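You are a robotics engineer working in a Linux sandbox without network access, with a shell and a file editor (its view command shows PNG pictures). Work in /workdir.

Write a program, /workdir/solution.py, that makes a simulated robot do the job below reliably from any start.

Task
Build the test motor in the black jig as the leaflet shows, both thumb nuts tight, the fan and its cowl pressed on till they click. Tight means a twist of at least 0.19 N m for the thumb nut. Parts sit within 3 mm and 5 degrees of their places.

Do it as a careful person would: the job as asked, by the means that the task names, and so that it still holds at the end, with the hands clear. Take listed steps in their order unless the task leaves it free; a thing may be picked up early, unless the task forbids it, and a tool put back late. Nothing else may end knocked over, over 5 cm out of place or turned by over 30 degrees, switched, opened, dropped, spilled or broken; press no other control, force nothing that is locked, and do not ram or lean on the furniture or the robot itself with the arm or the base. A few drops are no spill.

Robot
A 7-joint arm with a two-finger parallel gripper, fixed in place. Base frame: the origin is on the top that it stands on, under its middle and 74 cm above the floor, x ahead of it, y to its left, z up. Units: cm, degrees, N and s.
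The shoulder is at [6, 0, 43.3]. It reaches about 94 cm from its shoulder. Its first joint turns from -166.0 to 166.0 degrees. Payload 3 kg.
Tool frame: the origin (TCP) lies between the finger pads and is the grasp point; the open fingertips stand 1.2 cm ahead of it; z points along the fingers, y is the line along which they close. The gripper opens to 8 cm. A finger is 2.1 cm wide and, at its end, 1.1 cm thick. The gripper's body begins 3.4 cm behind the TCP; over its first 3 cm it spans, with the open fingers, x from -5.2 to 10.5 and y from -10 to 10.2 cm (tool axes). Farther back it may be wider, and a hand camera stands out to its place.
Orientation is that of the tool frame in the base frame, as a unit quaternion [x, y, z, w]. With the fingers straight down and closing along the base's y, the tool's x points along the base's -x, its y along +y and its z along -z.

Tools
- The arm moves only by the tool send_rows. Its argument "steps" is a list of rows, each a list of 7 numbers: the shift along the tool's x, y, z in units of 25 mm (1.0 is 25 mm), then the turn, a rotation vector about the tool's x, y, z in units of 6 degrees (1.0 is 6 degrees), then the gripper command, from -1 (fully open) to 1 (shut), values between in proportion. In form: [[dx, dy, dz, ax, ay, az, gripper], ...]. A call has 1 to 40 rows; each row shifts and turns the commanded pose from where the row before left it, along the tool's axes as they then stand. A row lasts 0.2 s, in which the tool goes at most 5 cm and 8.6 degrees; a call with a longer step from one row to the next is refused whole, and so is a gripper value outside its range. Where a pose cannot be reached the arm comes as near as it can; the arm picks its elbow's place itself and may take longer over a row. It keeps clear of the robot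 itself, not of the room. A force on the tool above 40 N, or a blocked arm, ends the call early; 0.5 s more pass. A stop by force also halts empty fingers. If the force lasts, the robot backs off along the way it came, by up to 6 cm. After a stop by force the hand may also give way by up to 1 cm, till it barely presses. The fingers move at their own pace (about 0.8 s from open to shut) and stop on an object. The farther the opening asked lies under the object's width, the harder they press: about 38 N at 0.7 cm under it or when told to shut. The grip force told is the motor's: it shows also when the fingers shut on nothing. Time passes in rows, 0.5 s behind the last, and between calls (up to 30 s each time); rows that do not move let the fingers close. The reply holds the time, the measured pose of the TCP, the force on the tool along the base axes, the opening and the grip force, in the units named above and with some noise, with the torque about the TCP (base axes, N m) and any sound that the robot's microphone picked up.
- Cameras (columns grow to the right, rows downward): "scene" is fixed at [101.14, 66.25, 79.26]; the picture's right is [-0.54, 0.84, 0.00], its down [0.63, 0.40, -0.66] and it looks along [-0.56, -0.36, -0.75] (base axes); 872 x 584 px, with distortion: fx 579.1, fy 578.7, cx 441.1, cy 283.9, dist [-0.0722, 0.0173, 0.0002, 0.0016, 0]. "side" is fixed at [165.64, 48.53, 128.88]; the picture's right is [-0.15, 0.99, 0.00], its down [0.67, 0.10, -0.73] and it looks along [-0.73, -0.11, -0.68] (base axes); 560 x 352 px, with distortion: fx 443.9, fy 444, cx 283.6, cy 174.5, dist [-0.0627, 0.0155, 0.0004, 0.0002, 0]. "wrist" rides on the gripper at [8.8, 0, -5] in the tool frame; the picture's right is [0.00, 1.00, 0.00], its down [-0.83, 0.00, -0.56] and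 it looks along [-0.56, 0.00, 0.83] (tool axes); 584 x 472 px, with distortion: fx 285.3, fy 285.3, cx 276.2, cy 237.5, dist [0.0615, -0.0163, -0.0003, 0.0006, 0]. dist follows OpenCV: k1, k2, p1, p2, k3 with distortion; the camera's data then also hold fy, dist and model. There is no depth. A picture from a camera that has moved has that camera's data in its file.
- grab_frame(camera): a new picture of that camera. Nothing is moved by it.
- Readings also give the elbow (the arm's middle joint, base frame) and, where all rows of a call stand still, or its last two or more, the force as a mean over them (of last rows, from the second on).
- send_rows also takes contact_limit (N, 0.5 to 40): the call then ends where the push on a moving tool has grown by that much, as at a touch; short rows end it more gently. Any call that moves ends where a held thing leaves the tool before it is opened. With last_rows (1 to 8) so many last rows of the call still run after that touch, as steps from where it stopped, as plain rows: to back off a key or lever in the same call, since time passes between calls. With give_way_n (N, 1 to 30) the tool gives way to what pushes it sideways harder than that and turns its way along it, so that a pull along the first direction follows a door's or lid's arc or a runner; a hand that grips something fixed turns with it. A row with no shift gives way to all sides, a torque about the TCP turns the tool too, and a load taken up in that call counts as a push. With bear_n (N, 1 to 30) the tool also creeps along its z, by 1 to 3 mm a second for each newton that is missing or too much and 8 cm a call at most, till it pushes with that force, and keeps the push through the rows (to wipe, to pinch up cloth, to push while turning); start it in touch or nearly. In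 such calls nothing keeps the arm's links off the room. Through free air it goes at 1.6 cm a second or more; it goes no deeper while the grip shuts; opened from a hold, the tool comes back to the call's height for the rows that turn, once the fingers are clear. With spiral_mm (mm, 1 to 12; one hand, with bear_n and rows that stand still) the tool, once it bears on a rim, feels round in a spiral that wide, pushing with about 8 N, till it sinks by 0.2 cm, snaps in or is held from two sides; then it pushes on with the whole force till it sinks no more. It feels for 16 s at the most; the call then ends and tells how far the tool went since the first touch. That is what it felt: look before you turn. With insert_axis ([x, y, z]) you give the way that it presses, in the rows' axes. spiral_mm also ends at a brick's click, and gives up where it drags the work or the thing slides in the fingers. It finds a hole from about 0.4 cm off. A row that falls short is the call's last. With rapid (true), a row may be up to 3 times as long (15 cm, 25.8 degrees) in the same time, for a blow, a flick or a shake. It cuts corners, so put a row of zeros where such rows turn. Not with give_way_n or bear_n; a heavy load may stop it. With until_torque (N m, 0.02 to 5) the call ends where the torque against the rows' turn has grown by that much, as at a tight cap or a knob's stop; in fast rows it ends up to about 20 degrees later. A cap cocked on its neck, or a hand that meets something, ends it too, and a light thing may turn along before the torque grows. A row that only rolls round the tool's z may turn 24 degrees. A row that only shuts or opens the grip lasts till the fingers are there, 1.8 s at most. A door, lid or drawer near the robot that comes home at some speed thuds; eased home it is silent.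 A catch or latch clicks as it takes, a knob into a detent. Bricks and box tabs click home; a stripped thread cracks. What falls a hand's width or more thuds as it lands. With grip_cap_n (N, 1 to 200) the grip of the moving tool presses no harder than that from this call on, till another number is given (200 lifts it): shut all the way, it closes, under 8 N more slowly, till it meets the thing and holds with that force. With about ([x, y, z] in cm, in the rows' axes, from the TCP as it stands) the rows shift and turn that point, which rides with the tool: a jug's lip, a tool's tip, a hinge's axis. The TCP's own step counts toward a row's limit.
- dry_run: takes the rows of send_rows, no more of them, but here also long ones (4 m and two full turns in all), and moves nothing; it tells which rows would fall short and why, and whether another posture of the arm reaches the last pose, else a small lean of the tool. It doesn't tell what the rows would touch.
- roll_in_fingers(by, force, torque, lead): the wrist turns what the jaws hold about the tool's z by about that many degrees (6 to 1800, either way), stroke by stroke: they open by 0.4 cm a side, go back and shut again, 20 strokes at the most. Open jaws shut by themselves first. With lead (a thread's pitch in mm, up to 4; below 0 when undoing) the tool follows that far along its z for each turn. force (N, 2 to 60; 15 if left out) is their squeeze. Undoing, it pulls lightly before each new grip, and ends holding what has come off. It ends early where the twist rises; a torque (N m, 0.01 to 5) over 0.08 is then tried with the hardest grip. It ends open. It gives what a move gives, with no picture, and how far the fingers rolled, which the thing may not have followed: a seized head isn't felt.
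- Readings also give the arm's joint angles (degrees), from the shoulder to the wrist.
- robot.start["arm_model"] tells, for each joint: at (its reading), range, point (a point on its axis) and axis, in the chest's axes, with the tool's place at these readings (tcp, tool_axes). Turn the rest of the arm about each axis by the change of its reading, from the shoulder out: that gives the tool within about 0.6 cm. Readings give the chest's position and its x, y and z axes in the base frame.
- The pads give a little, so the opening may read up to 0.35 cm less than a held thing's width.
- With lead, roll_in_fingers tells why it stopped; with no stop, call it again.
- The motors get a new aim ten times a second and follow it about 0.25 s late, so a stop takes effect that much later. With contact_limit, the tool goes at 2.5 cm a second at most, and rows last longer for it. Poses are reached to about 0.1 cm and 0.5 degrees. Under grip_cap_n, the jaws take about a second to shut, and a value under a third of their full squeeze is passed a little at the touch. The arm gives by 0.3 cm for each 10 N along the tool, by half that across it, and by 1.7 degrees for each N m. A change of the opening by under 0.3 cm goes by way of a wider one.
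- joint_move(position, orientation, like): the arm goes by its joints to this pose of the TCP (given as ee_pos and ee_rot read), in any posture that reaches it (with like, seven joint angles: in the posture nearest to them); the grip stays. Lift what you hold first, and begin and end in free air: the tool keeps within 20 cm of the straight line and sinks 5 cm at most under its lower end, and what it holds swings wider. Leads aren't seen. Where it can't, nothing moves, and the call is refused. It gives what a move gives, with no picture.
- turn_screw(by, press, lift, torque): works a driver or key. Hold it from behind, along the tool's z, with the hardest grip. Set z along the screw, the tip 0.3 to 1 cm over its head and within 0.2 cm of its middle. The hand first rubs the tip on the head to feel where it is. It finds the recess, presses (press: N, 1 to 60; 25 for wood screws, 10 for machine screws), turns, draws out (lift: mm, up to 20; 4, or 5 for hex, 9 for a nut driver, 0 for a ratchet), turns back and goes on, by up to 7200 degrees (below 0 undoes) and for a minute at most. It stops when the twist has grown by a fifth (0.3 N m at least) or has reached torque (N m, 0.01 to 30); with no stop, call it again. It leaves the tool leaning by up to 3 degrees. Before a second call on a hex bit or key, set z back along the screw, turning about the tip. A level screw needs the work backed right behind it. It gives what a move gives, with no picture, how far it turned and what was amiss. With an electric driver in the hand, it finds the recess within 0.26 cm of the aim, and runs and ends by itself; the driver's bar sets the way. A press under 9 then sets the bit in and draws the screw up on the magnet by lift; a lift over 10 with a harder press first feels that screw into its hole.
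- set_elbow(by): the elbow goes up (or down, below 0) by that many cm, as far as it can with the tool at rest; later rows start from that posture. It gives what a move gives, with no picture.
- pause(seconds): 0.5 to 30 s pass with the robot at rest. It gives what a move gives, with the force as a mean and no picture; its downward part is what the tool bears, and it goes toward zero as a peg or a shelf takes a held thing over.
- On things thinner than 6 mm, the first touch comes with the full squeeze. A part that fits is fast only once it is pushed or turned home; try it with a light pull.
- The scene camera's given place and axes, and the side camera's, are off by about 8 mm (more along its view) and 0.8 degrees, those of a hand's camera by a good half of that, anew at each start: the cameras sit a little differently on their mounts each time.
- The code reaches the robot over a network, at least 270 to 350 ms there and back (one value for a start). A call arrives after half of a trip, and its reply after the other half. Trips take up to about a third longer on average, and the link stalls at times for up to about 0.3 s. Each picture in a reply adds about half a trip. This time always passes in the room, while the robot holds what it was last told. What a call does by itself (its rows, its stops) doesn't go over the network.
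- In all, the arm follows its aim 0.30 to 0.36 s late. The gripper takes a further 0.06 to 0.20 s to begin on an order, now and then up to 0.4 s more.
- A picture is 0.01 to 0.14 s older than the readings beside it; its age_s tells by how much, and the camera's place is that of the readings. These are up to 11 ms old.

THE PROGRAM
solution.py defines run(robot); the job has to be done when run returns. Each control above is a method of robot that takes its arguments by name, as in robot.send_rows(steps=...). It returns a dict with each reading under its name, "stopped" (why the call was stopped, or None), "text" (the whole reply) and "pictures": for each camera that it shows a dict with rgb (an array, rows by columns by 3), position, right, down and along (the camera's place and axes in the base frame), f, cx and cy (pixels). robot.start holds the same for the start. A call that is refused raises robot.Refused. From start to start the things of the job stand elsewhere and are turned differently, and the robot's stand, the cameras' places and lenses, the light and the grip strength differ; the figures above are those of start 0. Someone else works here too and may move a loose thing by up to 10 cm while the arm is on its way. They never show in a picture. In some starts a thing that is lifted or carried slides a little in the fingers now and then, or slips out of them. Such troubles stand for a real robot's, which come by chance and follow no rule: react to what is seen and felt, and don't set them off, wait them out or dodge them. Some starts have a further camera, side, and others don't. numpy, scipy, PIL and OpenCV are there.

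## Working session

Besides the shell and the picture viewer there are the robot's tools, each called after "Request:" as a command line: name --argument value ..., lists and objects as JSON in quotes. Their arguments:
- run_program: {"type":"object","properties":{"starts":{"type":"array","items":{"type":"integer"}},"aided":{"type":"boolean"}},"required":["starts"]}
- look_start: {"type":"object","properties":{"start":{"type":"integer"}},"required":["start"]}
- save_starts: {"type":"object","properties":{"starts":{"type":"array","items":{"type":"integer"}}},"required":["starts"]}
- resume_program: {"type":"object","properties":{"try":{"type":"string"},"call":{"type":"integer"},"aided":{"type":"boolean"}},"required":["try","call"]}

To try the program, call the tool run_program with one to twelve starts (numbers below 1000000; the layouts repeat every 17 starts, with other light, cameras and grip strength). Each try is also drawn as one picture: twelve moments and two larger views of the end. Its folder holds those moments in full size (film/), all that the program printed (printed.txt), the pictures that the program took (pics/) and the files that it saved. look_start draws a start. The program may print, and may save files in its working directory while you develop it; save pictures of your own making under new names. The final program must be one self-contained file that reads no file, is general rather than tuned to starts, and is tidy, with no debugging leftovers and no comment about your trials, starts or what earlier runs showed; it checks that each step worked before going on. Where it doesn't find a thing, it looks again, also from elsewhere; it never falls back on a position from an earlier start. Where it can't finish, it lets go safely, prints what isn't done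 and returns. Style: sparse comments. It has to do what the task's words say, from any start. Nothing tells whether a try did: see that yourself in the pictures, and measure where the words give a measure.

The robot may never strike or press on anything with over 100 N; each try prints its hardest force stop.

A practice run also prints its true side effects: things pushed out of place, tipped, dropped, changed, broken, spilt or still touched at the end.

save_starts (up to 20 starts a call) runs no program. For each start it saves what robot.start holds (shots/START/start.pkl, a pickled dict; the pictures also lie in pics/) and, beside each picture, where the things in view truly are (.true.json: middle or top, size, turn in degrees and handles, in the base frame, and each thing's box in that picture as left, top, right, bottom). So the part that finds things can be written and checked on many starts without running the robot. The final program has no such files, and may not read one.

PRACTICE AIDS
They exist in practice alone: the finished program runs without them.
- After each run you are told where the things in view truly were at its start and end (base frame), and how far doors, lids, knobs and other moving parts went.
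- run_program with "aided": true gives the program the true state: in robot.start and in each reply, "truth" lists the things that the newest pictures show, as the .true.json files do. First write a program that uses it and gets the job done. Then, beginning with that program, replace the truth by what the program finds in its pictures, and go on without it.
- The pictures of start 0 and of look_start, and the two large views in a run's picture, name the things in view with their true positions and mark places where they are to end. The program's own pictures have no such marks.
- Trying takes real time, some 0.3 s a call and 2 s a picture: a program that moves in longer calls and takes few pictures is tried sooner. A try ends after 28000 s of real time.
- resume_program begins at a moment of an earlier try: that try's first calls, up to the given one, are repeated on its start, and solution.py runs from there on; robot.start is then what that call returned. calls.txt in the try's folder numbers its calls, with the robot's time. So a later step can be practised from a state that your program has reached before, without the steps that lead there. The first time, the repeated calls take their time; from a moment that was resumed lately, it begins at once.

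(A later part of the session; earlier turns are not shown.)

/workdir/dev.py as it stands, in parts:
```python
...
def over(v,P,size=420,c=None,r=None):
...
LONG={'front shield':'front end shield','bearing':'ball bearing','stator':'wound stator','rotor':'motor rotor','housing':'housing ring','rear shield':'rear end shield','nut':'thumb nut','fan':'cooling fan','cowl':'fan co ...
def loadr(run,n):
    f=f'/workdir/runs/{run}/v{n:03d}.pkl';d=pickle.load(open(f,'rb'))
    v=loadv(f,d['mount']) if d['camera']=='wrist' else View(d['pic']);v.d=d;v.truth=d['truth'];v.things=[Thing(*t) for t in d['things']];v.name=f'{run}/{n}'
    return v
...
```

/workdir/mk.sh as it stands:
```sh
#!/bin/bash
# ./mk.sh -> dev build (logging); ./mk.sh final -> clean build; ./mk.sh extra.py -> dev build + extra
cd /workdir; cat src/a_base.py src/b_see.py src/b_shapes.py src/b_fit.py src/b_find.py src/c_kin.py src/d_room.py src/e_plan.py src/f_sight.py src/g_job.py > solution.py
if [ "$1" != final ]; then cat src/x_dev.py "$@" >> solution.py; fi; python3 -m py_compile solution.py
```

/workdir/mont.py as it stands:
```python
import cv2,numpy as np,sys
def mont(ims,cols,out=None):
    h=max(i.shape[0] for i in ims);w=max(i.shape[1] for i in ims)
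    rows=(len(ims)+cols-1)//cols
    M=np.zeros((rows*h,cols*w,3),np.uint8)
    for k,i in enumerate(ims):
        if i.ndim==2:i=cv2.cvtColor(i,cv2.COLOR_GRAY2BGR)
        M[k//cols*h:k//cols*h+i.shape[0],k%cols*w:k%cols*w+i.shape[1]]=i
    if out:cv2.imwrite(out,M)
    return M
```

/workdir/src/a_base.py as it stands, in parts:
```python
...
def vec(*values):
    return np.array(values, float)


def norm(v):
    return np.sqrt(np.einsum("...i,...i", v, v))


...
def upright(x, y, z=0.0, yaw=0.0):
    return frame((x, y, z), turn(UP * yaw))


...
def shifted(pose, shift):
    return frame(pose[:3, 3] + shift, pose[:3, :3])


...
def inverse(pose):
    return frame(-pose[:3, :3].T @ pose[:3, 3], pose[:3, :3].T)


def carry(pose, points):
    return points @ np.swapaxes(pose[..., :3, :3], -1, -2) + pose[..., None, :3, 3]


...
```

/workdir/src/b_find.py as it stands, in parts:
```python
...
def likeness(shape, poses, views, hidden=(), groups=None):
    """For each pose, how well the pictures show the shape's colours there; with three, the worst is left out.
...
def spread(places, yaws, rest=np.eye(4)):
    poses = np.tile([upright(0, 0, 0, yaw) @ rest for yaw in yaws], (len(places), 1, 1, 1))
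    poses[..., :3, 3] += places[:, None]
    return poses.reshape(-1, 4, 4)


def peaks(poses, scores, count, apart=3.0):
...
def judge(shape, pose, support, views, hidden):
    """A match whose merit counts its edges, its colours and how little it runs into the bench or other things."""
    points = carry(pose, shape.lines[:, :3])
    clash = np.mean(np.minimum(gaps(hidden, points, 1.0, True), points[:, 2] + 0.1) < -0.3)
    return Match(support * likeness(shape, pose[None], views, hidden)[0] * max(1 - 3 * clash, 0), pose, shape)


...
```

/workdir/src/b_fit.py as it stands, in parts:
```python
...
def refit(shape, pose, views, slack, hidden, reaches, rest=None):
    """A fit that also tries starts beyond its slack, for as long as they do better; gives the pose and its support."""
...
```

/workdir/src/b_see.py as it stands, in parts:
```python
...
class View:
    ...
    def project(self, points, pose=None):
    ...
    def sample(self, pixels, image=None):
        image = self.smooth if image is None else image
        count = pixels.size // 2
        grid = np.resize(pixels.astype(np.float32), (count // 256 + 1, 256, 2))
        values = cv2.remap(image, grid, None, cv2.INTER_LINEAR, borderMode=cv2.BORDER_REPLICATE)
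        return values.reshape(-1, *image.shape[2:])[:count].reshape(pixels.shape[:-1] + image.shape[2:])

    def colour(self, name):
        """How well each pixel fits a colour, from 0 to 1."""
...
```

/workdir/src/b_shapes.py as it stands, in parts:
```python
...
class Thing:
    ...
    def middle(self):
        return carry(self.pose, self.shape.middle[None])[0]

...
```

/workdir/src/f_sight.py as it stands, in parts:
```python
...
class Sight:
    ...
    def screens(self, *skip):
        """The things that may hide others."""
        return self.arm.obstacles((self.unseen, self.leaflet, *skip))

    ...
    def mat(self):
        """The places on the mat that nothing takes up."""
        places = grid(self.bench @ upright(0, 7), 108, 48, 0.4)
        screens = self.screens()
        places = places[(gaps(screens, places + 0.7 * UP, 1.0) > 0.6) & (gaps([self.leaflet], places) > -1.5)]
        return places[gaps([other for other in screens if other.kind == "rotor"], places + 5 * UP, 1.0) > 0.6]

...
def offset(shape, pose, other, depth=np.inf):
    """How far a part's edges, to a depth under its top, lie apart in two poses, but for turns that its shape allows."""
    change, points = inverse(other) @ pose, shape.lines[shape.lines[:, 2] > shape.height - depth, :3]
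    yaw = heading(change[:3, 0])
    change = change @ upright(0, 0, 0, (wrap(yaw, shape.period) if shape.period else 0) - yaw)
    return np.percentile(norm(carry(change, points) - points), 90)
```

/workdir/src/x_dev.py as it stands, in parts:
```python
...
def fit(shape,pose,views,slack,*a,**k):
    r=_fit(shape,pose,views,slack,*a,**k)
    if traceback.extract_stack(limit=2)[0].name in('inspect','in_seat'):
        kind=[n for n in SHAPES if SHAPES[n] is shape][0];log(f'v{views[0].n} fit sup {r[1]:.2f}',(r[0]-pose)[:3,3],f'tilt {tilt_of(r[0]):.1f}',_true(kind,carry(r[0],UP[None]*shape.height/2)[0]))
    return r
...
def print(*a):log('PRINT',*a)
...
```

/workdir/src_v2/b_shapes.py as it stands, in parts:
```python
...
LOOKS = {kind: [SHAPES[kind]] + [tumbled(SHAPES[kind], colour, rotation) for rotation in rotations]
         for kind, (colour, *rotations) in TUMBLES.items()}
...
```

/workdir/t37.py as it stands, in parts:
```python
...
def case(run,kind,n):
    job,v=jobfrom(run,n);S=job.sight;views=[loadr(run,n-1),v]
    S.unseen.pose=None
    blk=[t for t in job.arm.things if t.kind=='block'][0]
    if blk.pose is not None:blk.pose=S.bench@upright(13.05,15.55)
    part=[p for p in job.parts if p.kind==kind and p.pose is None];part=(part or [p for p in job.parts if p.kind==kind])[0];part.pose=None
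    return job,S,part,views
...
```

```bash
cd /workdir; cat src/e_plan.py src/x_dev.py; cat t38.py t43.py cases27.py
```

```text
# ---------------------------------------------------------------- planning grasps

ANY_HEADING, END_FACES = range(0, 360, 10), ()
ANY_LEAN = 0, -15, 15, -30, 30, -42, 42, -52, -58
RIGHTING_LEANS = -52, -58, -42, 30, 42, -30, 15, -15
REVERSIBLE = "bearing", "stator", "housing"

# The tilt from which a part that is let go still falls upright.
TIPPING = {"front shield": 30, "bearing": 50, "stator": 30, "rotor": 1, "housing": 30, "rear shield": 60, "nut": 12, "fan": 62, "cowl": 42}

# Where a part is gripped (x and z on it), its width there, the hand's headings against its long axis, the height that the
# fingertips stay over, the hand's lean, and how far the jaws are off centre and off square.
# The first grip is the one to mount a part with; the others serve to move it.
Grip = namedtuple("Grip", "x z width headings floor lean aside skew", defaults=[0, 0, 0, 0])
EAR_GRIP = Grip(4.3, 1.4, 2.4, (0, 180))
GRIPS = {
    "front shield": [Grip(STUD, 7.1, 1.1, (90, 270)), Grip(STUD, 7.1, 1.1, (0, 45, 65, 115, 135, 180, 225, 245, 295, 315))],
    "bearing": [Grip(0, 1.45, 2.6, ANY_HEADING)],
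    "stator": [Grip(0, 5.0, 4.6, ANY_HEADING)],
    "rotor": [Grip(0, 9.4, 1.0, ANY_HEADING)],
    "housing": [Grip(0, 6.5, 5.6, ANY_HEADING)],
    "rear shield": [Grip(0, 1.6, 5.7, (0, 180)), Grip(0, 1.6, 5.7, (20, 38, 142, 160, 200, 218, 322, 340)), EAR_GRIP],
    "nut": [Grip(0, 2.7, 2.5, ANY_HEADING)],
    "fan": [Grip(0, 2.25, 1.6, ANY_HEADING, 0.8)],
    "cowl": [Grip(0, 2.3, 5.7, ANY_HEADING)],
}
RIGHTING_GRIPS = {
    "front shield": [Grip(STUD, 6.2, 1.1, ANY_HEADING), Grip(STUD, 4.0, 1.1, ANY_HEADING)],
    "bearing": [Grip(0, 0.9, 2.6, ANY_HEADING), Grip(-0.8, 0.6, 1.2, END_FACES)],
    "stator": [Grip(0, 4.0, 4.6, ANY_HEADING), Grip(0.7, 2.5, 5.0, END_FACES)],
    "rotor": [Grip(0, 9.2, 1.0, ANY_HEADING), Grip(0, 6.0, 3.1, ANY_HEADING), Grip(0, 2.2, 1.0, ANY_HEADING),
              Grip(0.9, 5.4, 2.8, END_FACES)],
    "housing": [Grip(0, 5.6, 5.6, ANY_HEADING), Grip(1.3, 3.1, 6.2, END_FACES)],
    "rear shield": [EAR_GRIP, Grip(0, 0.8, 5.7, (0, 180))],
    "nut": [Grip(0, 2.6, 2.5, ANY_HEADING), Grip(-0.8, 1.5, 3.0, END_FACES)],
    "fan": [Grip(0, 0.6, 4.2, ANY_HEADING)],
    "cowl": [Grip(0, 2.0, 5.7, ANY_HEADING), Grip(1.3, 1.5, 3.0, END_FACES)],
}


def end_over_end(shape):
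    return frame(2 * shape.middle, turn((180, 0, 0)))


def jaw_lines(part, grip):
    """Points and level directions along which the jaws may close on a part, each with the way its top then points."""
    if grip.headings is END_FACES:
        lines = [(carry(part.pose, vec((0, 0, grip.z)))[0], side * part.pose[:3, 2], UP) for side in (-1, 1)]
    else:
        poses = [part.pose] + [part.pose @ end_over_end(part.shape)] * (part.kind in REVERSIBLE and not part.standing)
        lines = [(carry(pose, vec((end, 0, grip.z)))[0], pose[:3, :3] @ level(angle + 90), pose[:3, 2])
                 for pose, end, angle in product(poses, {grip.x, -grip.x}, grip.headings)]
    return [line for line in lines if abs(line[1][2]) < (0.25 if grip.headings is END_FACES else 0.1)]


def hand_poses(part, grip):
    """Poses of the hand at a part that keep its body clear of it; at a lying part, those that come from its top end."""
    sin, cos = abs(np.sin(np.radians(grip.lean))), np.cos(np.radians(grip.lean))
    depth = 1.2 * cos + 1.05 * sin
    lowest = grip.floor + depth + (0.35 if part.kind == "bearing" and sin > 0.6 else 0.22)
    back = grip.aside - np.sign(grip.lean) * max(1.2 * sin - 1.05 * cos, 0)
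    poses = []
    for point, jaws, top in jaw_lines(part, grip):
        yaw = heading(jaws) - 90 + grip.skew
        height = max(point[2] + (depth + grip.x) * (grip.headings is END_FACES), lowest)
        pose = hand_at(vec(*point[:2], height) + back * level(yaw), yaw, grip.lean)
        inwards = grip.x != EAR_GRIP.x or pose[:2, 2] @ (part.middle - point)[:2] > -0.1
        if inwards and (abs(grip.lean) < 40 or pose[:2, 2] @ top[:2] < 0.1):
            poses.append([shifted(pose, -retreat * pose[:3, 2]) for retreat in ((0,) if part.standing else (0, 0.3, 0.55, 0.8))])
    if not poses:
        return []
    clear = (gaps([part], carry(np.array(poses), HAND[:, :3]), 6.5) - HAND[:, 3]).min(-1) > 0.1
    return [depths[fits.argmax()] for depths, fits in zip(poses, clear) if fits.any()]


def in_fingers(kind, held):
    """Of the poses in the hand that look alike, the one with the part's top to the wrist and its y along the jaws."""
    if kind in REVERSIBLE and held[2, 2] > 0:
        held = held @ end_over_end(SHAPES[kind])
    return held if SHAPES[kind].period else held @ upright(0, 0, 0, heading(held[1, :3]) - 90)


def rests(kind, held):
    """Ways to put a held part down at the origin so that it comes to rest upright or, failing that, lying."""
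    body = np.vstack([HAND, balls(finger_points(4))])
    turns = [np.eye(3)] + [hand_at(UP, 0, lean)[:3, :3] @ held[:3, :3] for lean in sorted(range(-80, 81, 2), key=abs)]
    for aim in (tilt_of(look.rest) for look in LOOKS[kind]):
        last = -np.inf
        for rotation in sorted(turns, key=lambda rotation: abs(tilt_of(rotation) - aim) // 2):
            off = abs(tilt_of(rotation) - aim)
            if last + 7 < off <= (30 if aim else TIPPING[kind]):
                rest = frame(-UP * (SHAPES[kind].lines[:, :3] @ rotation[2]).min() * (aim + off > 0), rotation)
                if (carry(rest @ inverse(held), body[:, :3])[:, 2] - body[:, 3]).min() > 0.15:
                    last = off
                    yield rest


class Reach:
    """A pose of the hand at a part, with a straight way out of it."""

    def __init__(self, arm, part, pose, way, opening, skip):
        self.pose, self.way, self.opening = pose, way, opening
        self.above, self.held = shifted(pose, way), inverse(pose) @ part.pose
        self.joints = arm.postures([shifted(pose, way * share) for share in (0, 0.3, 0.6, 1)])
        self.gap = -np.inf
        if self.joints is not None:
            self.gap = arm.clearance(self.joints, opening, (part, *skip), NO_LOAD).min()
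        for failed in part.mishaps:
            if norm((failed @ inverse(self.held))[:3, 3]) < 0.4 and norm(rotvec(failed[:3, :3].T @ self.held[:3, :3])) < 14:
                self.gap = min(self.gap, 1.5) - 0.85


def ways_out(part, pose, opening):
    """Straight moves that take the open fingers clear of a part: up, or backwards for a leaning hand."""
    directions = [UP]
    if pose[2, 2] > -0.8:
        back = -pose[:3, 2] * (1, 1, 0) / norm(pose[:2, 2])
        directions += [0.6 * UP + 0.8 * back, 0.2 * UP + 0.98 * back]
    between = carry(pose, shell((-1.05, -opening / 2 - 1, -3), (1.05, opening / 2 + 1, 1.2)))
    for direction in directions:
        lengths = np.arange(2, 14, 0.25)
        clear = gaps([part], between + lengths[:, None, None] * direction).min(1) > 1.5
        yield direction * lengths[clear.argmax()]


def best_reach(arm, part, poses, opening, skip=(), enough=1.5):
    """Of some poses of the hand at a part, the one with the most room and the easiest posture; or None."""
    free = arm.hand_clearance(np.reshape(poses, (-1, 4, 4)), opening, (part, *skip), NO_LOAD) > 0
    options = [(pose, arm.posture(pose)) for pose in compress(poses, free)]
    options = [(pose, joints) for pose, joints in options if joints is not None]
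    if not options:
        return None
    joints = np.array([joints for _, joints in options])
    roll = (arm.kinematics.low[6] + arm.kinematics.high[6]) / 2
    strains = 2e-3 * (abs(joints[:, 2]) + abs(joints[:, 4]) / 2 + abs(joints[:, 6] - roll) / 3)
    spaces = arm.clearance(joints, opening, (part, *skip), NO_LOAD)
    merits = np.where(spaces > 0, np.minimum(spaces, enough) - strains, -np.inf)
    best, best_merit = None, -np.inf
    for index in np.argsort(-merits):
        for way in ways_out(part, options[index][0], opening) if merits[index] > best_merit + 0.05 else ():
            reach = Reach(arm, part, options[index][0], way, opening, skip)
            merit = min(reach.gap, enough) - strains[index] - 0.03 * norm(way[:2])
            if reach.gap > 0 and merit > best_merit + 0.05:
                best, best_merit = reach, merit
    return best


def plan_grasp(arm, part, grips, good=0.7, skip=()):
    """The first of the grips with a good gap round it, or else the roomiest; None if there is none."""
    best = None
    for grip in grips:
        width = max(min(grip.width + abs(grip.skew) / 16, 2 * part.shape.reach), grip.width)
        reach = best_reach(arm, part, hand_poses(part, grip), min(width + 1.5, 8), skip)
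        if reach and (not best or reach.gap > best.gap + 0.05):
            best, best.grip = reach, grip
        if best and best.gap > good:
            break
    return best


def righting_grips(part):
    """The grips that can stand a tumbled part up or, if none can, turn it much of the way."""
    grips, tilt = [], tilt_of(part.pose)
    for lean, grip in product(RIGHTING_LEANS, RIGHTING_GRIPS[part.kind]):
        for pose in hand_poses(part, grip._replace(lean=lean))[:1]:
            rest = next(rests(part.kind, in_fingers(part.kind, inverse(pose) @ part.pose)), part.pose)
            grips.append((tilt_of(rest), grip._replace(lean=lean)))
    return [grip for end, grip in grips if end <= TIPPING[part.kind]] or [grip for end, grip in grips if end < tilt - 30]


def any_grip(part):
    """The grips that serve to move a part as it is now, the best first."""
    grips = [grip._replace(lean=lean) for lean in ANY_LEAN for grip in (GRIPS if part.standing else RIGHTING_GRIPS)[part.kind]]
    steep = [grip for grip in grips if abs(grip.lean) < 40]
    grips += [grip._replace(aside=aside) for grip in steep for aside in (-0.55, 0.55) if aside * grip.lean <= 0]
    if part.standing:
        return grips
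    steep = [grip for grip in grips if abs(grip.lean) < 40 and grip.width < 5 and 1 < tilt_of(part.pose) < 170]
    return righting_grips(part) + grips + [grip._replace(skew=skew) for skew in (20, -20, 40, -40) for grip in steep
                                           if abs(skew) * part.shape.reach < 130]


def room(reach):
    return reach.gap if reach else 0.0


Sweep = namedtuple("Sweep", "merit poses joints end")
FREEING = 10


def plan_sweep(arm, part, rake, held):
    """The best way to push a part into the open with the far ear of the rear shield, held so; or None."""
    load = carry(held, rake.shape.lines[::3, :3])
    gripped_end = np.sign(inverse(held)[0, 3])
    others = arm.obstacles((part, rake))
    lengths = np.arange(0, 21.0)
    sweeps = []
    for yaw, side in product(range(0, 360, 10), (-1, 1)):
        push, back = level(yaw + 90) * side, level(yaw) * gripped_end
        places = part.middle * (1, 1, 0) + lengths[:, None] * push
        radius = norm((carry(part.pose, part.shape.lines[:, :3]) - places[0])[:, :2]).max()
        start = raised(upright(*places[0], yaw) @ upright(4.4 * gripped_end, -side * (1.9 + radius)), 0.2) @ inverse(held)
        way_in = [shifted(start, back * distance) for distance in (9, 6, 3, 0)]
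        joints = arm.postures(way_in)
        if joints is None or arm.clearance(joints, EAR_GRIP.width, (rake,), load).min() < 0.25:
            continue
        clear = np.minimum(gaps(others, places + UP), inside_bench(arm.bench, places) - 2) - radius
        openness = np.minimum(gaps(others, places + 8 * UP), gaps(others, places + UP) - radius + 1).clip(max=5)
        q, gap = joints[-1], arm.clearance(joints, EAR_GRIP.width, (part, rake), load).min()
        for length, place, spare, merit in list(zip(lengths, places, clear, openness))[1:]:
            end = shifted(start, push * (length + 0.7))
            q = arm.posture(end, q)
            if q is None or spare < min(clear[0], 0.4):
                break
            gap = min(gap, arm.clearance(q, EAR_GRIP.width, (part, rake), load)[0])
            if gap < 0.25:
                break
            if length > 2:
                poses = [way_in[0], start, end, shifted(end, -push), shifted(end, 0.8 * UP - push)]
                sweeps.append(Sweep(merit + 2 * min(gap, 0.8) - 0.08 * length, poses, joints[0], place))
    here, best = part.pose, None
    for sweep in sorted(sweeps, key=lambda sweep: -sweep.merit)[:12]:
        part.pose = shifted(here, sweep.end - carry(here, part.shape.middle[None])[0] * (1, 1, 0))
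        sweep = sweep._replace(merit=sweep.merit + 10 * min(room(plan_grasp(arm, part, any_grip(part), skip=(rake,))), 0.7))
        best = max(best or sweep, sweep, key=lambda sweep: sweep.merit)
        if best.merit > FREEING:
            break
    part.pose = here
    return best


@contextmanager
def without(things):
    """Plans as if some things were gone."""
    poses = [thing.pose for thing in things]
    for thing in things:
        thing.pose = None
    try:
        yield
    finally:
        for thing, pose in zip(things, poses):
            thing.pose = pose


import pickle,builtins,os,re,time,traceback,functools
np.set_printoptions(precision=2,suppress=True,linewidth=200)
_log=open('log.txt','w') if os.path.basename(os.getcwd())!='workdir' else None
_D=dict(n=0,truth=[],job=None,depth=0,t=time.time())
def log(*a):builtins.print(' '*_D['depth']+' '.join(str(x) for x in a),file=_log,flush=True)
_NAME={'front shield':'front end shield','bearing':'ball bearing','stator':'wound stator','rotor':'motor rotor','housing':'housing ring','rear shield':'rear end shield','nut':'thumb nut','fan':'cooling fan','cowl':'fan cowl'}
def _true(kind,c):
    T=[t for t in _D['truth'] if t['name']==_NAME.get(kind)]
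    if not T:return '-'
    t=min(T,key=lambda t:norm(vec(*t['centre'])-c));return f"true-est {vec(*t['centre'])-c} foot {t.get('foot_top_z')} tilt {t.get('tilt')} yaw {t['yaw']}"
def _p(P):return 'None' if P is None else f'{P[:3,3]} yaw {heading(P[:3,0]):.1f} tilt {tilt_of(P):.1f}'
def _d(A,B):
    D=inverse(A)@B;return f'{D[:3,3]} {rotvec(D[:3,:3]).round(1)}'
class _Robot:
    def __init__(self,r):self.r=r;self.start=r.start;self.Refused=r.Refused;self.calls=0
    def __getattr__(self,name):
        def call(**k):
            try:d=getattr(self.r,name)(**k)
            except self.Refused as e:log('!! refused',name,e,_D['job'].arm.joints.round(),vec(*k.get('like',[])).round(),k.get('position'));raise
            self.calls+=1
            if name=='grab_frame':_D['truth']=d.get('truth') or [];_D['pic']=d['pictures'][k['camera']];return d
            extra=[l[:260] for l in d['text'].split('\n') if not re.match('clock|ee_|contact_f|mean f|torque|grip|joint|elbow|chest|stopped|pict|$',l)]
            pass
            opts={a:b for a,b in k.items() if a not in('steps','position','orientation','like','insert_axis')}
            if extra or d['stopped'] or name=='roll_in_fingers' or 'bear_n' in k or 'until_torque' in k:log(f"#{self.calls} {d['clock']:.0f}s",name,*opts.values(),vec(*d['ee_pos']),'F',vec(*d['contact_force']),*(['T',d['torque'][2],'J',vec(*d['joint angles'])[[2,4,5,6]].round()] if 'torque' in str(k) else []),'w',d['grip_width'],re.sub('the force on the tool changed by.*|; the commanded.*','',d['stopped'] or '')[:110],*extra)
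            return d
        return call
def _wrap(cls,name,before=None,after=None):
    f=getattr(cls,name)
    @functools.wraps(f)
    def g(self,*a,**k):
        if before:log(f"[{name}] #{_D['robot'].calls}",before(self,*a,**k));_D['depth']+=1
        try:r=f(self,*a,**k)
        except Failed as e:
            if before:log('!!',name,type(e).__name__,e)
            raise
        finally:_D['depth']-=bool(before)
        if after:
            m=after(self,r,*a,**k)
            if m:log(name,m)
        return r
    setattr(cls,name,g)
def _snapped(self,v,camera='wrist'):
    _D['n']+=1;v.n=_D['n'];job=_D['job']
    pickle.dump(dict(pic=_D['pic'],pose=self.arm.pose,joints=self.arm.joints,mount=self.mount,w=self.arm.width,truth=_D['truth'],camera=camera,held=job.part and (job.part.kind,job.held),things=[(t.kind,t.pose,t.loose) for t in self.things]),open(f'v{v.n:03d}.pkl','wb'))
_wrap(Sight,'snap',after=_snapped)
_wrap(Sight,'calibrate',after=lambda s,r,v:f'{_p(s.bench)} mount {s.mount[:3,3]} views {len(v)}')
_wrap(Sight,'explore',lambda s:'',lambda s,r:f'leaflet {_p(inverse(s.bench)@s.leaflet.pose)} '+' '.join(f'{t.kind}{t.pose[:2,3].round(1)}' for t in s.things if t.loose and t.pose is not None))
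def _rec(s,r,p,v):
    if r[0]<.15 or norm(r[1][:3,3]-p.pose[:3,3])>.25 or p is _D.get('target'):return f'v{v.n} {p.kind} merit {r[0]:.2f} moved {r[1][:2,3]-p.pose[:2,3]} '+_true(p.kind,carry(r[1],UP[None]*p.shape.height/2)[0])
_wrap(Sight,'recognise',after=_rec)
_wrap(Sight,'find_again',lambda s,p,*a,**k:p.kind,lambda s,r,p,*a,**k:_p(p.pose)+' '+_true(p.kind,p.middle))
_wrap(Sight,'in_hand',after=lambda s,r,p,h,*a:f"v{_D['n']} sup {r[1]:.2f} change(tool) {(r[0]-h)[:3,3]} {rotvec(r[0][:3,:3]@h[:3,:3].T).round(1)} w {s.arm.width} est yaw {heading((s.arm.pose@r[0])[:3,0]):.0f} tilt {tilt_of(s.arm.pose@r[0]):.0f} "+_true(p.kind,carry(s.arm.pose@r[0],UP[None]*p.shape.height/2)[0]))
def _pick(s,p,g=None):_D['target']=p;return f'{p.kind} {_p(p.pose)} any {not g}'
_wrap(Job,'take',after=lambda s,r,p,re:f'{re.grip[:3]} {re.grip[5:]} gap {re.gap:.2f}')
_wrap(Job,'plan_set_down',after=lambda s,r,*a:f'{_p(r.pose@s.held)} lean {180-tilt_of(r.pose):.0f} gap {r.gap:.2f}')
_wrap(Job,'pick',_pick,lambda s,r,*a:f'{r} w {s.arm.width} lean {180-tilt_of(s.arm.pose):.0f}')
for _n in('set_down','mount','fetch','tighten','unscrew','rake','bring_out','prepare','inspect'):
    if hasattr(Job,_n):_wrap(Job,_n,lambda s,*a,**k:' '.join(str(getattr(x,'kind',x if type(x) in(str,int) else ''))for x in a)+f" {time.time()-_D['t']:.0f}s real")
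_fit=fit
def fit(shape,pose,views,slack,*a,**k):
    r=_fit(shape,pose,views,slack,*a,**k)
    if traceback.extract_stack(limit=2)[0].name in('inspect','in_seat'):
        kind=[n for n in SHAPES if SHAPES[n] is shape][0];log(f'v{views[0].n} fit sup {r[1]:.2f}',(r[0]-pose)[:3,3],f'tilt {tilt_of(r[0]):.1f}',_true(kind,carry(r[0],UP[None]*shape.height/2)[0]))
    return r
_wrap(Job,'insert',after=lambda s,r,st,g,*a:f'{r} height {s.arm.measured[2,3]-g[2,3]:.2f} off {s.arm.measured[:2,3]-g[:2,3]}')
def print(*a):log('PRINT',*a)
_search=search
def search(shape,*a,**k):
    r=_search(shape,*a,**k)
    if 'hunt' in[f.name for f in traceback.extract_stack(limit=7)] and r[0]>.03:log(f'search v{_D["n"]} merit {r[0]:.2f}',_p(r[1]))
    return r
_wrap(Sight,'examine',after=lambda s,r,t,*a:f'{t.kind} v{_D["n"]} merit {r.merit:.2f} {_p(r.pose)}')
_add=Job.persist
def _persist(self,action,*a):
    pickle.dump(dict(things=[(t.kind,t.pose,t.loose,t.shape.rest) for t in self.arm.things],motor=[self.parts.index(p) for p in self.motor],mount=self.sight.mount,bench=self.sight.bench,base=self.base,pose=self.arm.pose,opening=self.arm.opening,model={k:v for k,v in self.arm.robot.start.items() if k in('arm_model','chest position')}),open(f'state{_D["robot"].calls}.pkl','wb'))
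    if a and a[0].kind==_D.get('stop'):raise Failed('stopped for development')
    return _add(self,action,*a)
Job.persist=_persist
_init=Job.__init__
def _new(self,robot):_D['job']=self;_init(self,robot)
Job.__init__=_new
_run=run
def run(robot):
    _D['robot']=_Robot(robot)
    try:_run(_D['robot'])
    except Exception:log(traceback.format_exc());raise
    log('END',_D['robot'].calls,'calls',f"{time.time()-_D['t']:.0f}s real")
from t37 import *
SEL=eval(sys.argv[2]) if len(sys.argv)>2 else None
for run,kind,n,near,c,tilt in sorted(CASES,key=lambda c:(c[1],c[5]))[int(sys.argv[1])::2]:
    if near or tilt<5 and (n+len(kind))%3 and kind not in('cowl','rotor','rear shield') and c[2]<SHAPES[kind].height/2+.3:continue
    if SEL and (kind,tilt) not in SEL:continue
    job,S,part,views=case(run,kind,n);t0=time.time()
    if not all(v.shows(v.project(c)) for v in views):continue
    nxt=[k for k in CASES if k[:3]==(run,kind,n+2) and k[3]]
    close=[loadr(run,n+1),loadr(run,n+2)] if nxt else []
    S.look_round=lambda *a:close
    regions=[p[norm(p[:,:2]-c[:2])<14] for p in(S.mat(),job.ledges(part))]
    notes=[];ex=S.examine
    def exam(*a):
        m=ex(*a);notes.append(f'{m.merit:.2f}');return m
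    S.examine=exam
    ok=S.hunt(part,LOOKS[kind],regions,views)
    print(f'{kind} {tilt} {run[2:3]}_{run[9:]} {n}{"n"*len(nxt)}',f'-> {tilt_of(part.pose):.0f} e{norm(part.middle-c):.1f}' if ok else 'NONE',*notes,f'{time.time()-t0:.0f}s',flush=True)
from bench import *
for run in RUNS[int(sys.argv[1])::2]:
    t0=time.time();job,views,true,block=survey(run);S=job.sight;bp=block.pose
    for t in job.parts+[block]:t.pose=None
    S.unseen.pose=S.bench;S.look_round=lambda *a:[];out=[]
    for least in(CLEAR,GOOD):
        for t in S.missing():
            m=S.match(t,[t.shape],[S.mat()],views);t.pose=m.pose if m.merit>least else None
            if m.merit<.4:out.append(f'{t.kind}:{m.merit:.2f}')
    for t in S.missing():out.append(f'HUNT {t.kind} {S.hunt(t,[t.shape],[S.mat()],views)}')
    for p in job.parts:
        e=min(norm(P[:2,3]-p.pose[:2,3]) for P,n in zip(true,NAMES) if n==p.kind) if p.pose is not None else 99
        if e>.3:out.append(f'ERR {p.kind} {e:.1f}')
    if block.pose is None or norm(carry(inverse(S.bench),block.pose[None,:3,3])[0]-(13,15.5,0))>.4:out.append('ERR block')
    print(run,len(views),' '.join(out),f'{time.time()-t0:.0f}s',flush=True)
from dev import *
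import re,sys
def collect():
    C=[]
    for d in sorted(glob.glob('runs/0*_start*')):
        if int(d[5:8])<27 or not os.path.exists(d+'/log.txt') or d.endswith('021_start2'):continue
        kind=None;last=None
        for l in open(d+'/log.txt'):
            m=re.search(r'\[find_again\] #\d+ (.*)',l)
            if m:kind=m[1].strip();last=None;first=True
            m=re.search(r'search v(\d+)',l)
            if m and kind:
                n=int(m[1])
                if n!=last and(last is None or n==last+2):C.append((d[5:],kind,n,last is not None))
                last=n
    out=[];seen=set()
    for run,kind,n,near in C:
        ds=[pickle.load(open(f'runs/{run}/v{k:03d}.pkl','rb')) for k in(n-1,n)]
        known=[t[1][:3,3] for t in ds[1]['things'] if t[0]==kind and t[1] is not None]
        T=[t for t in ds[1]['truth'] if t['name']==LONG[kind] and all(norm(vec(*t['centre'])[:2]-k[:2])>2.5 for k in known)]
        if len(T)!=1 or not any(t['name']==LONG[kind] and norm(vec(*t['centre'])-T[0]['centre'])<.5 for t in ds[0]['truth']):continue
        key=(run,kind,near,*np.round(vec(*T[0]['centre'])/2))
        if key not in seen:seen.add(key);out.append((run,kind,n,near,vec(*T[0]['centre']),T[0].get('tilt') or 0))
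    return out
if __name__=='__main__':
    C=collect();pickle.dump(C,open('cases27.pkl','wb'));print(len(C))
    import collections
    print(collections.Counter((c[1],c[5]) for c in C))
else:CASES=pickle.load(open('cases.pkl','rb'))
```

```bash
cd /workdir; ./mk.sh; cat t37.py dev.py; (timeout 560 python3 t43.py 0 > o1.txt 2>&1 &  timeout 560 python3 t43.py 1 > o2.txt 2>&1; wait); cat o1.txt o2.txt
```

```text
from cases import *
def case(run,kind,n):
    job,v=jobfrom(run,n);S=job.sight;views=[loadr(run,n-1),v]
    S.unseen.pose=None
    blk=[t for t in job.arm.things if t.kind=='block'][0]
    if blk.pose is not None:blk.pose=S.bench@upright(13.05,15.55)
    part=[p for p in job.parts if p.kind==kind and p.pose is None];part=(part or [p for p in job.parts if p.kind==kind])[0];part.pose=None
    return job,S,part,views
if __name__=='__main__':
  for run,kind,n,near,c,tilt in sorted(CASES,key=lambda c:(c[1],c[5]))[int(sys.argv[1])::2]:
    if tilt<5 and (n+len(kind))%3 and kind not in('cowl','rotor'):continue
    job,S,part,views=case(run,kind,n);t0=time.time()
    if not all(v.shows(v.project(c)) for v in views):continue
    places=grid(frame(c*(1,1,0)),24,24,.4);screens=S.screens(part)
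    free=places[(gaps(screens,places+UP*.7,3.)>.6)&(gaps([S.leaflet],places)>-1)]
    out=[]
    for look in LOOKS[kind]:
        m,P=search(look,free,views,screens)
        if P is None:out.append('-');continue
        e=norm(carry(P,look.middle[None])[0]-c);out.append(f'{tilt_of(P):.0f}:{m:.2f}'+('!%.0f'%e if e>1 else ''))
    print(f'{kind} {tilt} {run[:3]}_{run[9:]} {n}{"n"*near}',*out,flush=True)
import pickle,glob,json,time,os
for _f in ('a_base','b_see','b_shapes','b_fit','b_find','c_kin','d_room','e_plan','f_sight','g_job'):exec(open(f'/workdir/src/{_f}.py').read())
from mont import mont
np.set_printoptions(precision=3,suppress=True,linewidth=170)
NOM=frame((8.6,0,-5.07),np.array([[0,1,0],[-.8266,0,-.5628],[-.5628,0,.8266]]).T)
def nudge(T,x):return T@frame(x[:3],turn(x[3:6]))
def loadv(f,mount=NOM):
    d=pickle.load(open(f,'rb'));v=View(d['pic']);v.hand=d['pose'];v.given=v.pose;v.pose=v.hand@mount;v.truth=d.get('truth');v.name=os.path.basename(f)[:-4]
    for s in(1,-1):
        F=finger_points(d['w']);F=F[F[:,1]*s>0];F=np.vstack([F,F-(0,0,2)])
        cv2.fillConvexPoly(v.free,cv2.convexHull(v.project(carry(v.hand,F)).astype(np.int32)),0)
    v.free=cv2.erode(v.free,np.ones((13,13)))
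    return v
def over(v,P,size=420,c=None,r=None):
    u=v.project(P)
    if c is None: c=(u.max(0)+u.min(0))/2;r=(u.max(0)-u.min(0)).max()/2*1.15
    s=size/2/r
    im=cv2.warpAffine(np.ascontiguousarray(v.rgb[...,::-1]),np.array([[-s,0,size/2+s*c[0]],[0,-s,size/2+s*c[1]]]),(size,size),flags=cv2.INTER_CUBIC)
    im=(255*(im/255)**.7).astype(np.uint8)
    for w in (c-u)*s+size/2: cv2.circle(im,(int(w[0]*16),int(w[1]*16)),14,(255,0,255),-1,cv2.LINE_AA,4)
    return im

def rundir(s):return glob.glob(f'/workdir/runs/01[67]_start{s}')[0]
def truth(s):return json.load(open(f'/workdir/shots/{s}/pics/000_scene.true.json'))['things']
NAMES=['front shield','bearing','stator','rotor','bearing','housing','rear shield','nut','nut','fan','cowl']
LAY=[s for s in range(17) if s!=15]
def bench(s,J):
    c=np.array([t['centre'] for t in truth(s)[:11]]);return J@upright(0,0,0,180*(carry(inverse(J),c)[:,1].mean()<0))

LONG={'front shield':'front end shield','bearing':'ball bearing','stator':'wound stator','rotor':'motor rotor','housing':'housing ring','rear shield':'rear end shield','nut':'thumb nut','fan':'cooling fan','cowl':'fan cowl'}
def loadr(run,n):
    f=f'/workdir/runs/{run}/v{n:03d}.pkl';d=pickle.load(open(f,'rb'))
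    v=loadv(f,d['mount']) if d['camera']=='wrist' else View(d['pic']);v.d=d;v.truth=d['truth'];v.things=[Thing(*t) for t in d['things']];v.name=f'{run}/{n}'
    return v
def truepose(v,kind,near):
    t=min([t for t in v.truth if t['name']==LONG[kind]],key=lambda t:norm(vec(*t['centre'])-near))
    return upright(*t['centre'][:2],(t['foot_top_z'][0]+t['centre'][2]-SHAPES[kind].height/2)/2,t['yaw'])
def outl(v,kind,P,size=420,**k):
    S=SHAPES[kind];return over(v,carry(P,S.outline(carry(inverse(P),v.eye[None])[0])[:,:3]),size,**k)
def jobfrom(run,n):
    import geo
    v=loadr(run,n)
    class R:pass
    r=R();r.start={**geo.start(0),**pickle.load(open('/workdir/armstart.pkl','rb'))}
    j=Job(r);a=j.arm;a.things[:]=v.things;j.parts=v.things[:11];B=[t for t in v.things if t.kind=='jig'][0].pose
    j.sight.jig=[t for t in v.things if t.kind.startswith('jig')];j.sight.unseen=[t for t in v.things if t.kind=='unseen'][0];j.sight.leaflet=[t for t in v.things if t.kind=='leaflet room'][0]
    j.sight.stand=[t for t in v.things if t.kind=='stand'][0];j.base=j.sight.bench=a.bench=B;j.sight.mount=v.d['mount'];a.pose=a.measured=v.d['pose'];a.joints=v.d.get('joints',a.posture(a.pose));a.width=v.d['w']
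    j.motor=sorted([p for p in j.parts if not p.loose],key=lambda p:p.kind!='front shield')
    if v.d['held']:j.part=[p for p in j.parts if p.pose is None][0];j.taken=v.d['held'][1];j.hold(j.taken);j.width=a.width
    return j,v
020_start0 16 front shield:0.38 35s
020_start12 16 front shield:0.35 block:0.29 block:0.29 46s
020_start5 16 nut:0.32 cowl:0.34 block:0.36 fan:0.31 40s
021_start1 16 block:0.38 41s
021_start2 56 stator:0.30 bearing:0.34 nut:0.38 rear shield:0.39 cowl:0.28 block:0.38 fan:0.39 rotor:0.17 stator:0.30 cowl:0.28 rotor:0.17 HUNT rotor True 155s
021_start6 16 front shield:0.38 40s
022_start19 16 stator:0.37 block:0.40 rotor:0.38 41s
022_start24 16 nut:0.33 front shield:0.26 cowl:0.39 block:0.39 rotor:0.37 front shield:0.26 45s
022_start30 16 block:0.38 39s
026_start34 16 nut:0.40 front shield:0.35 rotor:0.34 43s
020_start11 16 nut:0.33 cowl:0.27 block:0.32 rotor:0.24 cowl:0.27 rotor:0.24 ERR fan 0.4 38s
020_start14 16 front shield:0.37 cowl:0.22 block:0.39 cowl:0.22 ERR cowl 0.3 42s
020_start8 16 nut:0.17 front shield:0.38 cowl:0.33 rotor:0.36 nut:0.17 HUNT nut True 47s
021_start15 16 block:0.33 rotor:0.31 41s
021_start4 16 bearing:0.38 nut:0.40 rear shield:0.33 cowl:0.24 block:0.32 cowl:0.25 47s
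021_start9 16 stator:0.38 bearing:0.13 block:0.31 rotor:0.37 bearing:0.13 HUNT bearing True 50s
022_start20 29 stator:0.36 bearing:0.40 front shield:0.39 cowl:0.34 block:0.34 60s
022_start27 16 rear shield:0.35 front shield:0.36 37s
022_start33 16 cowl:0.29 block:0.36 cowl:0.29 44s
026_start38 16 rear shield:0.40 cowl:0.38 41s
026_start42 16 nut:0.33 cowl:0.33 block:0.37 rotor:0.37 42s
026_start46 16 front shield:0.34 41s
```

```bash
cd /workdir; tail -2 cases.py; sed -i "s/^else:CASES=pickle.load(open('cases.pkl','rb'))/else:CASES=pickle.load(open(os.environ.get('CASES','cases.pkl'),'rb'))/" cases.py; (CASES=cases27.pkl timeout 570 python3 t38.py 0 > o1.txt 2>&1 &  CASES=cases27.pkl timeout 570 python3 t38.py 1 > o2.txt 2>&1; wait); sort o1.txt o2.txt
```

```text
    print(collections.Counter((c[1],c[5]) for c in C))
else:CASES=pickle.load(open('cases.pkl','rb'))
bearing 180 7_3 55 -> 0 e0.1 3s
bearing 180 7_6 97 -> 0 e0.1 2s
bearing 90 7_1 91n -> 90 e3.1 0.18 33s
bearing 90 7_6 69n -> 90 e0.1 0.31 26s
bearing 90 7_6 77n -> 90 e0.4 0.25 19s
bearing 90 7_6 89n -> 90 e0.1 0.24 16s
cowl 0 7_1 247 -> 0 e0.1 4s
cowl 0 7_10 215 -> 0 e0.1 7s
cowl 0 7_3 81 -> 0 e0.1 7s
cowl 22 7_1 251n -> 21 e0.1 0.38 101s
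fan 0 7_10 210 -> 0 e0.0 3s
fan 141 7_3 83n -> 138 e0.1 0.48 14s
front shield 104 7_1 54n -> 104 e0.3 0.19 115s
front shield 107 7_1 110n NONE 0.10 150s
front shield 107 7_10 32n NONE 0.05 49s
housing 0 7_3 38 -> 0 e0.1 1s
housing 0 7_3 50 -> 0 e0.1 3s
housing 180 7_6 64 -> 0 e0.0 2s
housing 90 7_10 181n -> 90 e0.1 0.68 3s
housing 90 7_6 54n -> 90 e0.0 0.59 3s
nut 78 7_1 262n -> 78 e0.1 0.52 4s
nut 78 7_1 274n -> 78 e0.0 0.54 3s
nut 78 7_10 220n -> 78 e0.0 0.57 2s
nut 78 7_10 228n -> 78 e0.0 0.66 4s
rear shield 0 7_1 267n NONE 0.02 37s
rear shield 174 7_6 102n -> 175 e0.0 0.51 73s
rear shield 22 7_10 201 -> 22 e0.2 0.52 26s
rear shield 90 7_3 60 NONE 8s
rotor 90 7_1 23n -> 90 e0.1 0.47 9s
rotor 90 7_1 41n -> 90 e0.2 0.42 12s
rotor 90 7_10 21n -> 90 e0.1 0.39 45s
rotor 90 7_3 21n -> 90 e0.2 0.30 46s
rotor 90 7_6 21n -> 90 e0.1 0.32 37s
rotor 90 7_6 29n -> 90 e0.1 0.30 43s
stator 0 7_3 45 -> 0 e0.1 2s
stator 180 7_10 174n -> 0 e0.1 0.49 4s
stator 180 7_6 49 -> 0 e0.1 2s
stator 90 7_10 156n -> 90 e0.1 0.34 43s
```

```bash
cd /workdir; cat sheet.py; cat > t46.py <<'E'
from t37 import *
ims=[]
for run,n in (('027_start1',110),('027_start10',32),('027_start1',54)):
    for k in (n-1,n,n+1,n+2):
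        v=loadr(run,k);t=[t for t in v.truth if t['name']==LONG['front shield']]
        if not t:ims.append(np.zeros((400,400,3),np.uint8));continue
        c=vec(*t[0]['centre']);u=v.project(c);r=285*10/norm(c-v.eye)
        ims.append(over(v,c[None],400,c=u,r=r));print(run,k,c,t[0].get('tilt'),t[0]['yaw'])
cv2.imwrite('v/a.png',np.vstack([np.hstack(ims[i:i+4]) for i in range(0,12,4)]))
E
python3 t46.py
```

```text
from dev import *
import sys
ims=[]
for a in sys.argv[1:]:
    run,n=a.split(':');im=cv2.resize(loadr(run,int(n)).rgb[::-1,::-1,::-1].copy(),(438,354),interpolation=cv2.INTER_AREA);cv2.putText(im,a[4:],(4,14),0,.5,(255,0,255),1);ims.append(im)
while len(ims)%3:ims.append(0*ims[0])
cv2.imwrite('v/a.png',np.vstack([np.hstack(ims[i:i+3]) for i in range(0,len(ims),3)]))
027_start1 109 [65.5 14.   1.6] 107 -57.0
027_start1 110 [65.5 14.   1.6] 107 -57.0
027_start1 111 [65.5 14.   1.6] 107 -57.0
027_start1 112 [65.5 14.   1.6] 107 -57.0
027_start10 31 [ 25.5 -15.6   1.6] 107 -173.0
027_start10 32 [ 25.5 -15.6   1.6] 107 -173.0
027_start10 33 [ 25.5 -15.6   1.6] 107 -173.0
027_start10 34 [ 25.5 -15.6   1.6] 107 -173.0
027_start1 53 [72.3 10.6  1.9] 104 -142.0
027_start1 54 [72.3 10.6  1.9] 104 -142.0
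027_start1 55 [72.3 10.6  1.9] 104 -142.0
027_start1 56 [72.3 10.6  1.9] 104 -142.0
```

View /workdir/v/a.png

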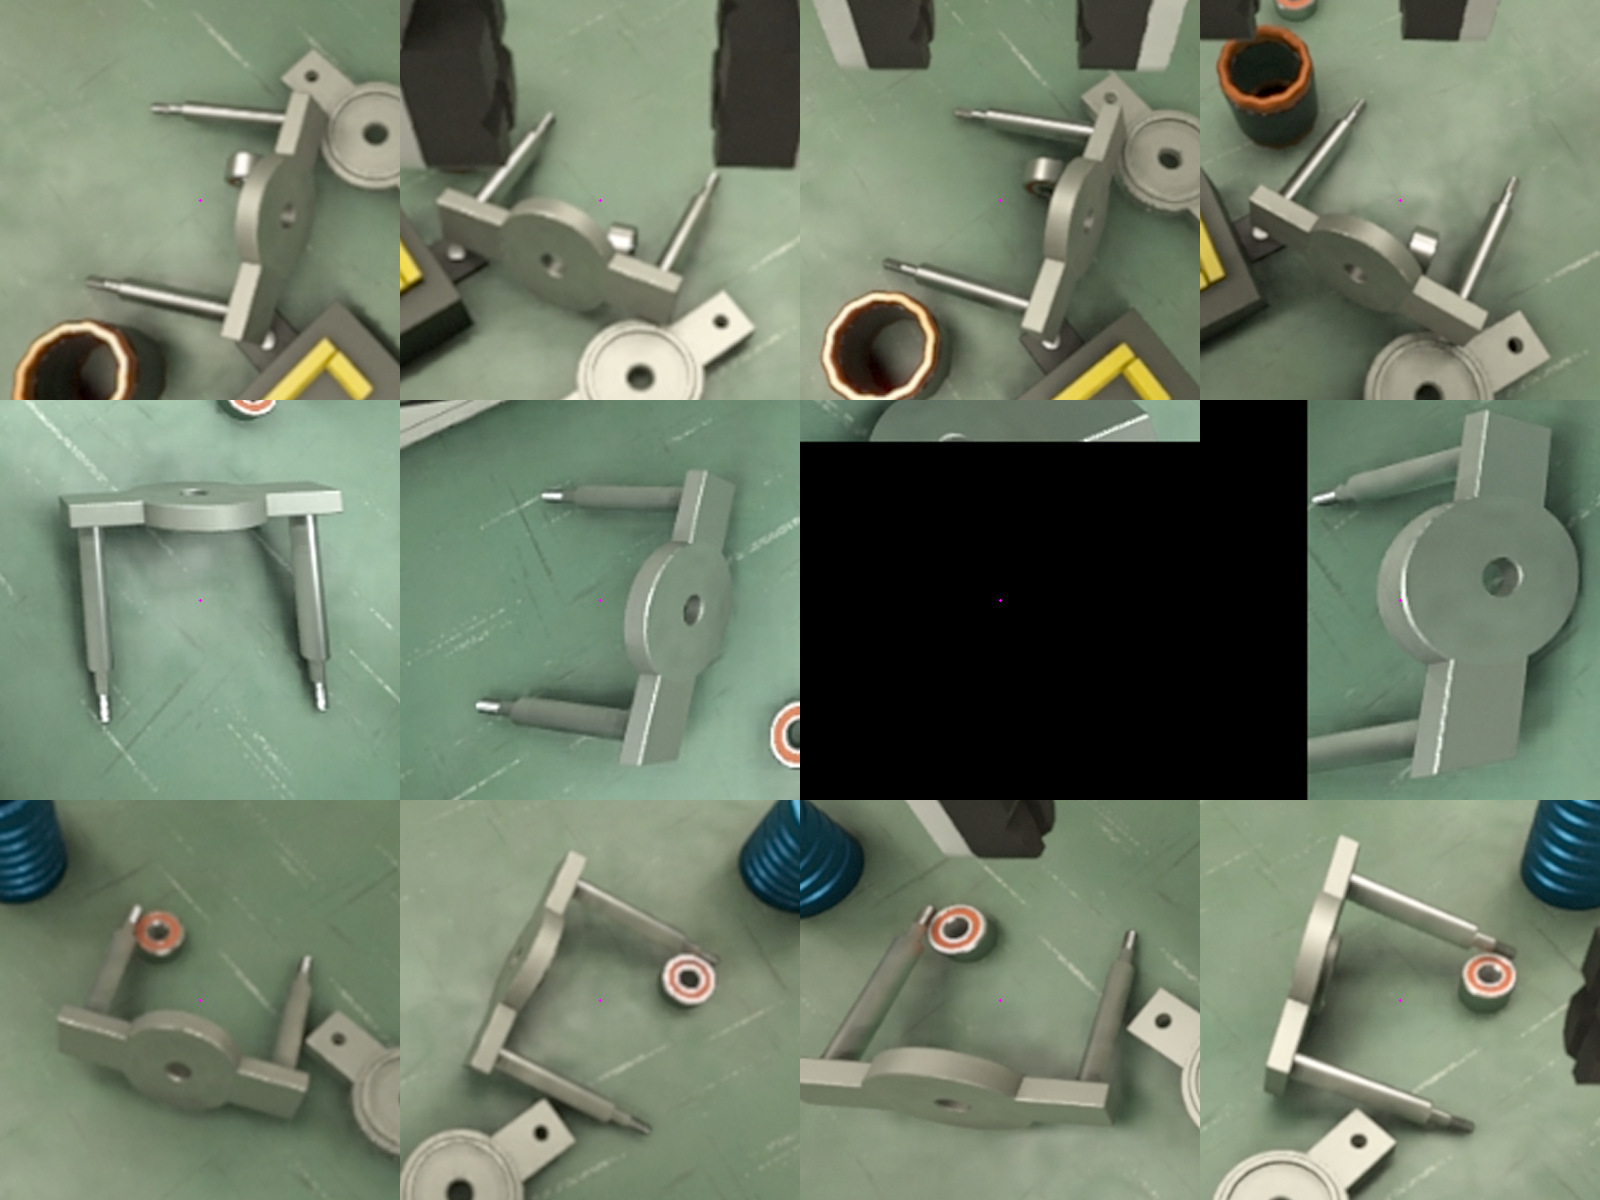

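```bash
cd /workdir; cat > t47.py <<'E'
from t37 import *
for run,n in (('027_start1',110),('027_start10',32),('027_start1',54)):
    job,S,part,views=case(run,'front shield',n);t=[t for t in views[1].truth if t['name']==LONG['front shield']][0];c=vec(*t['centre'])
    look=LOOKS['front shield'][1];sc=S.screens(part)
    best=None
    for yaw in range(0,360,15):
        P=upright(0,0,0,yaw)@look.rest;P=shifted(P,(c-carry(P,look.middle[None])[0])*(1,1,0))
        r=refit(look,P,views,(.8,.8,0,0,0,8),sc,(12,2,1.5))
        if not best or r[1]>best[1]:best=r
    P=best[0];print(run,n,'support',best[1],'like',[likeness(look,P[None],views,sc,groups=g)[0].round(2) for g in range(1,6)],carry(P,look.middle[None])[0]-c)
    for v in views:print('  ',[(col,v.sample(v.project(carry(P,pts)),v.colour(col)).mean().round(2)) for col,pts in look.spots])
    places=[p[norm(p[:,:2]-c[:2])<14] for p in (S.mat(),)][0]
    rough=likeness(look,spread(places,[0],look.rest),views,sc,groups=2)
    o=np.argsort(-rough);d=norm(places[o,:2]-(P@inverse(look.rest))[:2,3]);print('  nearest',d.min().round(2),'rank',np.flatnonzero(d<.6)[:3],len(places),rough[o][d.argmin()].round(2))
    pl=places[o[:1200]];poses=spread(pl,np.arange(0,360,10),look.rest);s=likeness(look,poses,views,sc)
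    for Q in peaks(poses,s,8):
        r=fit(look,Q,views,(.8,.8,0,0,0,8),sc,(12,2,1.5));print('    ',likeness(look,Q[None],views,sc)[0].round(2),'off',offset(look,Q,P).round(1),'sup',r[1].round(2),judge(look,r[0],r[1],views,sc).merit.round(2),offset(look,r[0],P).round(1))
E
python3 t47.py
```

```text
027_start1 110 support 0.4383173 like [np.float64(0.39), np.float64(0.39), np.float64(0.23), np.float64(0.23), np.float64(0.23)] [-0.17  -0.001  0.057]
   [('metal', np.float32(0.47)), ('not metal', np.float32(0.77)), ('metal', np.float32(0.62)), ('metal', np.float32(1.0)), ('not metal', np.float32(0.74))]
   [('metal', np.float32(0.44)), ('not metal', np.float32(0.86)), ('metal', np.float32(0.53)), ('metal', np.float32(1.0)), ('not metal', np.float32(0.78))]
  nearest 0.19 rank [ 97 200 228] 2899 0.52
     0.4 off 0.8 sup 0.43 0.1 0.0
     0.35 off 14.4 sup 0.18 0.04 14.0
     0.34 off 11.9 sup 0.18 0.04 11.4
     0.25 off 14.3 sup 0.15 0.04 14.8
     0.23 off 12.8 sup 0.15 0.0 12.8
     0.23 off 14.9 sup 0.13 0.02 14.2
     0.21 off 15.0 sup 0.18 0.02 14.9
     0.2 off 8.7 sup 0.15 0.02 9.0
027_start10 32 support 0.4556136 like [np.float64(0.61), np.float64(0.61), np.float64(0.44), np.float64(0.38), np.float64(0.38)] [-0.076  0.     0.057]
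   [('metal', np.float32(0.87)), ('not metal', np.float32(0.95)), ('metal', np.float32(0.82)), ('metal', np.float32(0.87)), ('not metal', np.float32(1.0))]
   [('metal', np.float32(0.54)), ('not metal', np.float32(0.88)), ('metal', np.float32(0.55)), ('metal', np.float32(0.84)), ('not metal', np.float32(1.0))]
  nearest 0.19 rank [1649 1682 2048] 3640 0.02
     0.2 off 14.6 sup 0.23 0.02 15.2
     0.14 off 20.0 sup 0.14 0.01 20.9
     0.13 off 14.8 sup 0.14 0.02 14.5
     0.13 off 21.0 sup 0.21 0.01 20.6
     0.12 off 16.3 sup 0.1 0.01 17.2
     0.12 off 20.1 sup 0.13 0.01 19.6
     0.12 off 21.1 sup 0.15 0.01 21.5
     0.12 off 13.8 sup 0.09 0.01 14.3
027_start1 54 support 0.31168294 like [np.float64(0.74), np.float64(0.69), np.float64(0.45), np.float64(0.33), np.float64(0.33)] [-0.148  0.053 -0.243]
   [('metal', np.float32(0.91)), ('not metal', np.float32(0.86)), ('metal', np.float32(0.53)), ('metal', np.float32(0.88)), ('not metal', np.float32(0.88))]
   [('metal', np.float32(0.8)), ('not metal', np.float32(0.78)), ('metal', np.float32(0.79)), ('metal', np.float32(0.73)), ('not metal', np.float32(0.88))]
  nearest 0.13 rank [197 211 220] 3340 0.57
     0.32 off 1.1 sup 0.31 0.1 0.0
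     0.26 off 4.0 sup 0.11 0.02 3.7
     0.22 off 9.3 sup 0.16 0.03 9.4
     0.17 off 16.3 sup 0.1 0.01 16.9
     0.15 off 10.7 sup 0.13 0.01 11.0
     0.13 off 7.7 sup 0.07 0.0 6.7
     0.12 off 11.5 sup 0.1 0.01 11.3
     0.11 off 12.2 sup 0.11 0.01 11.6
```

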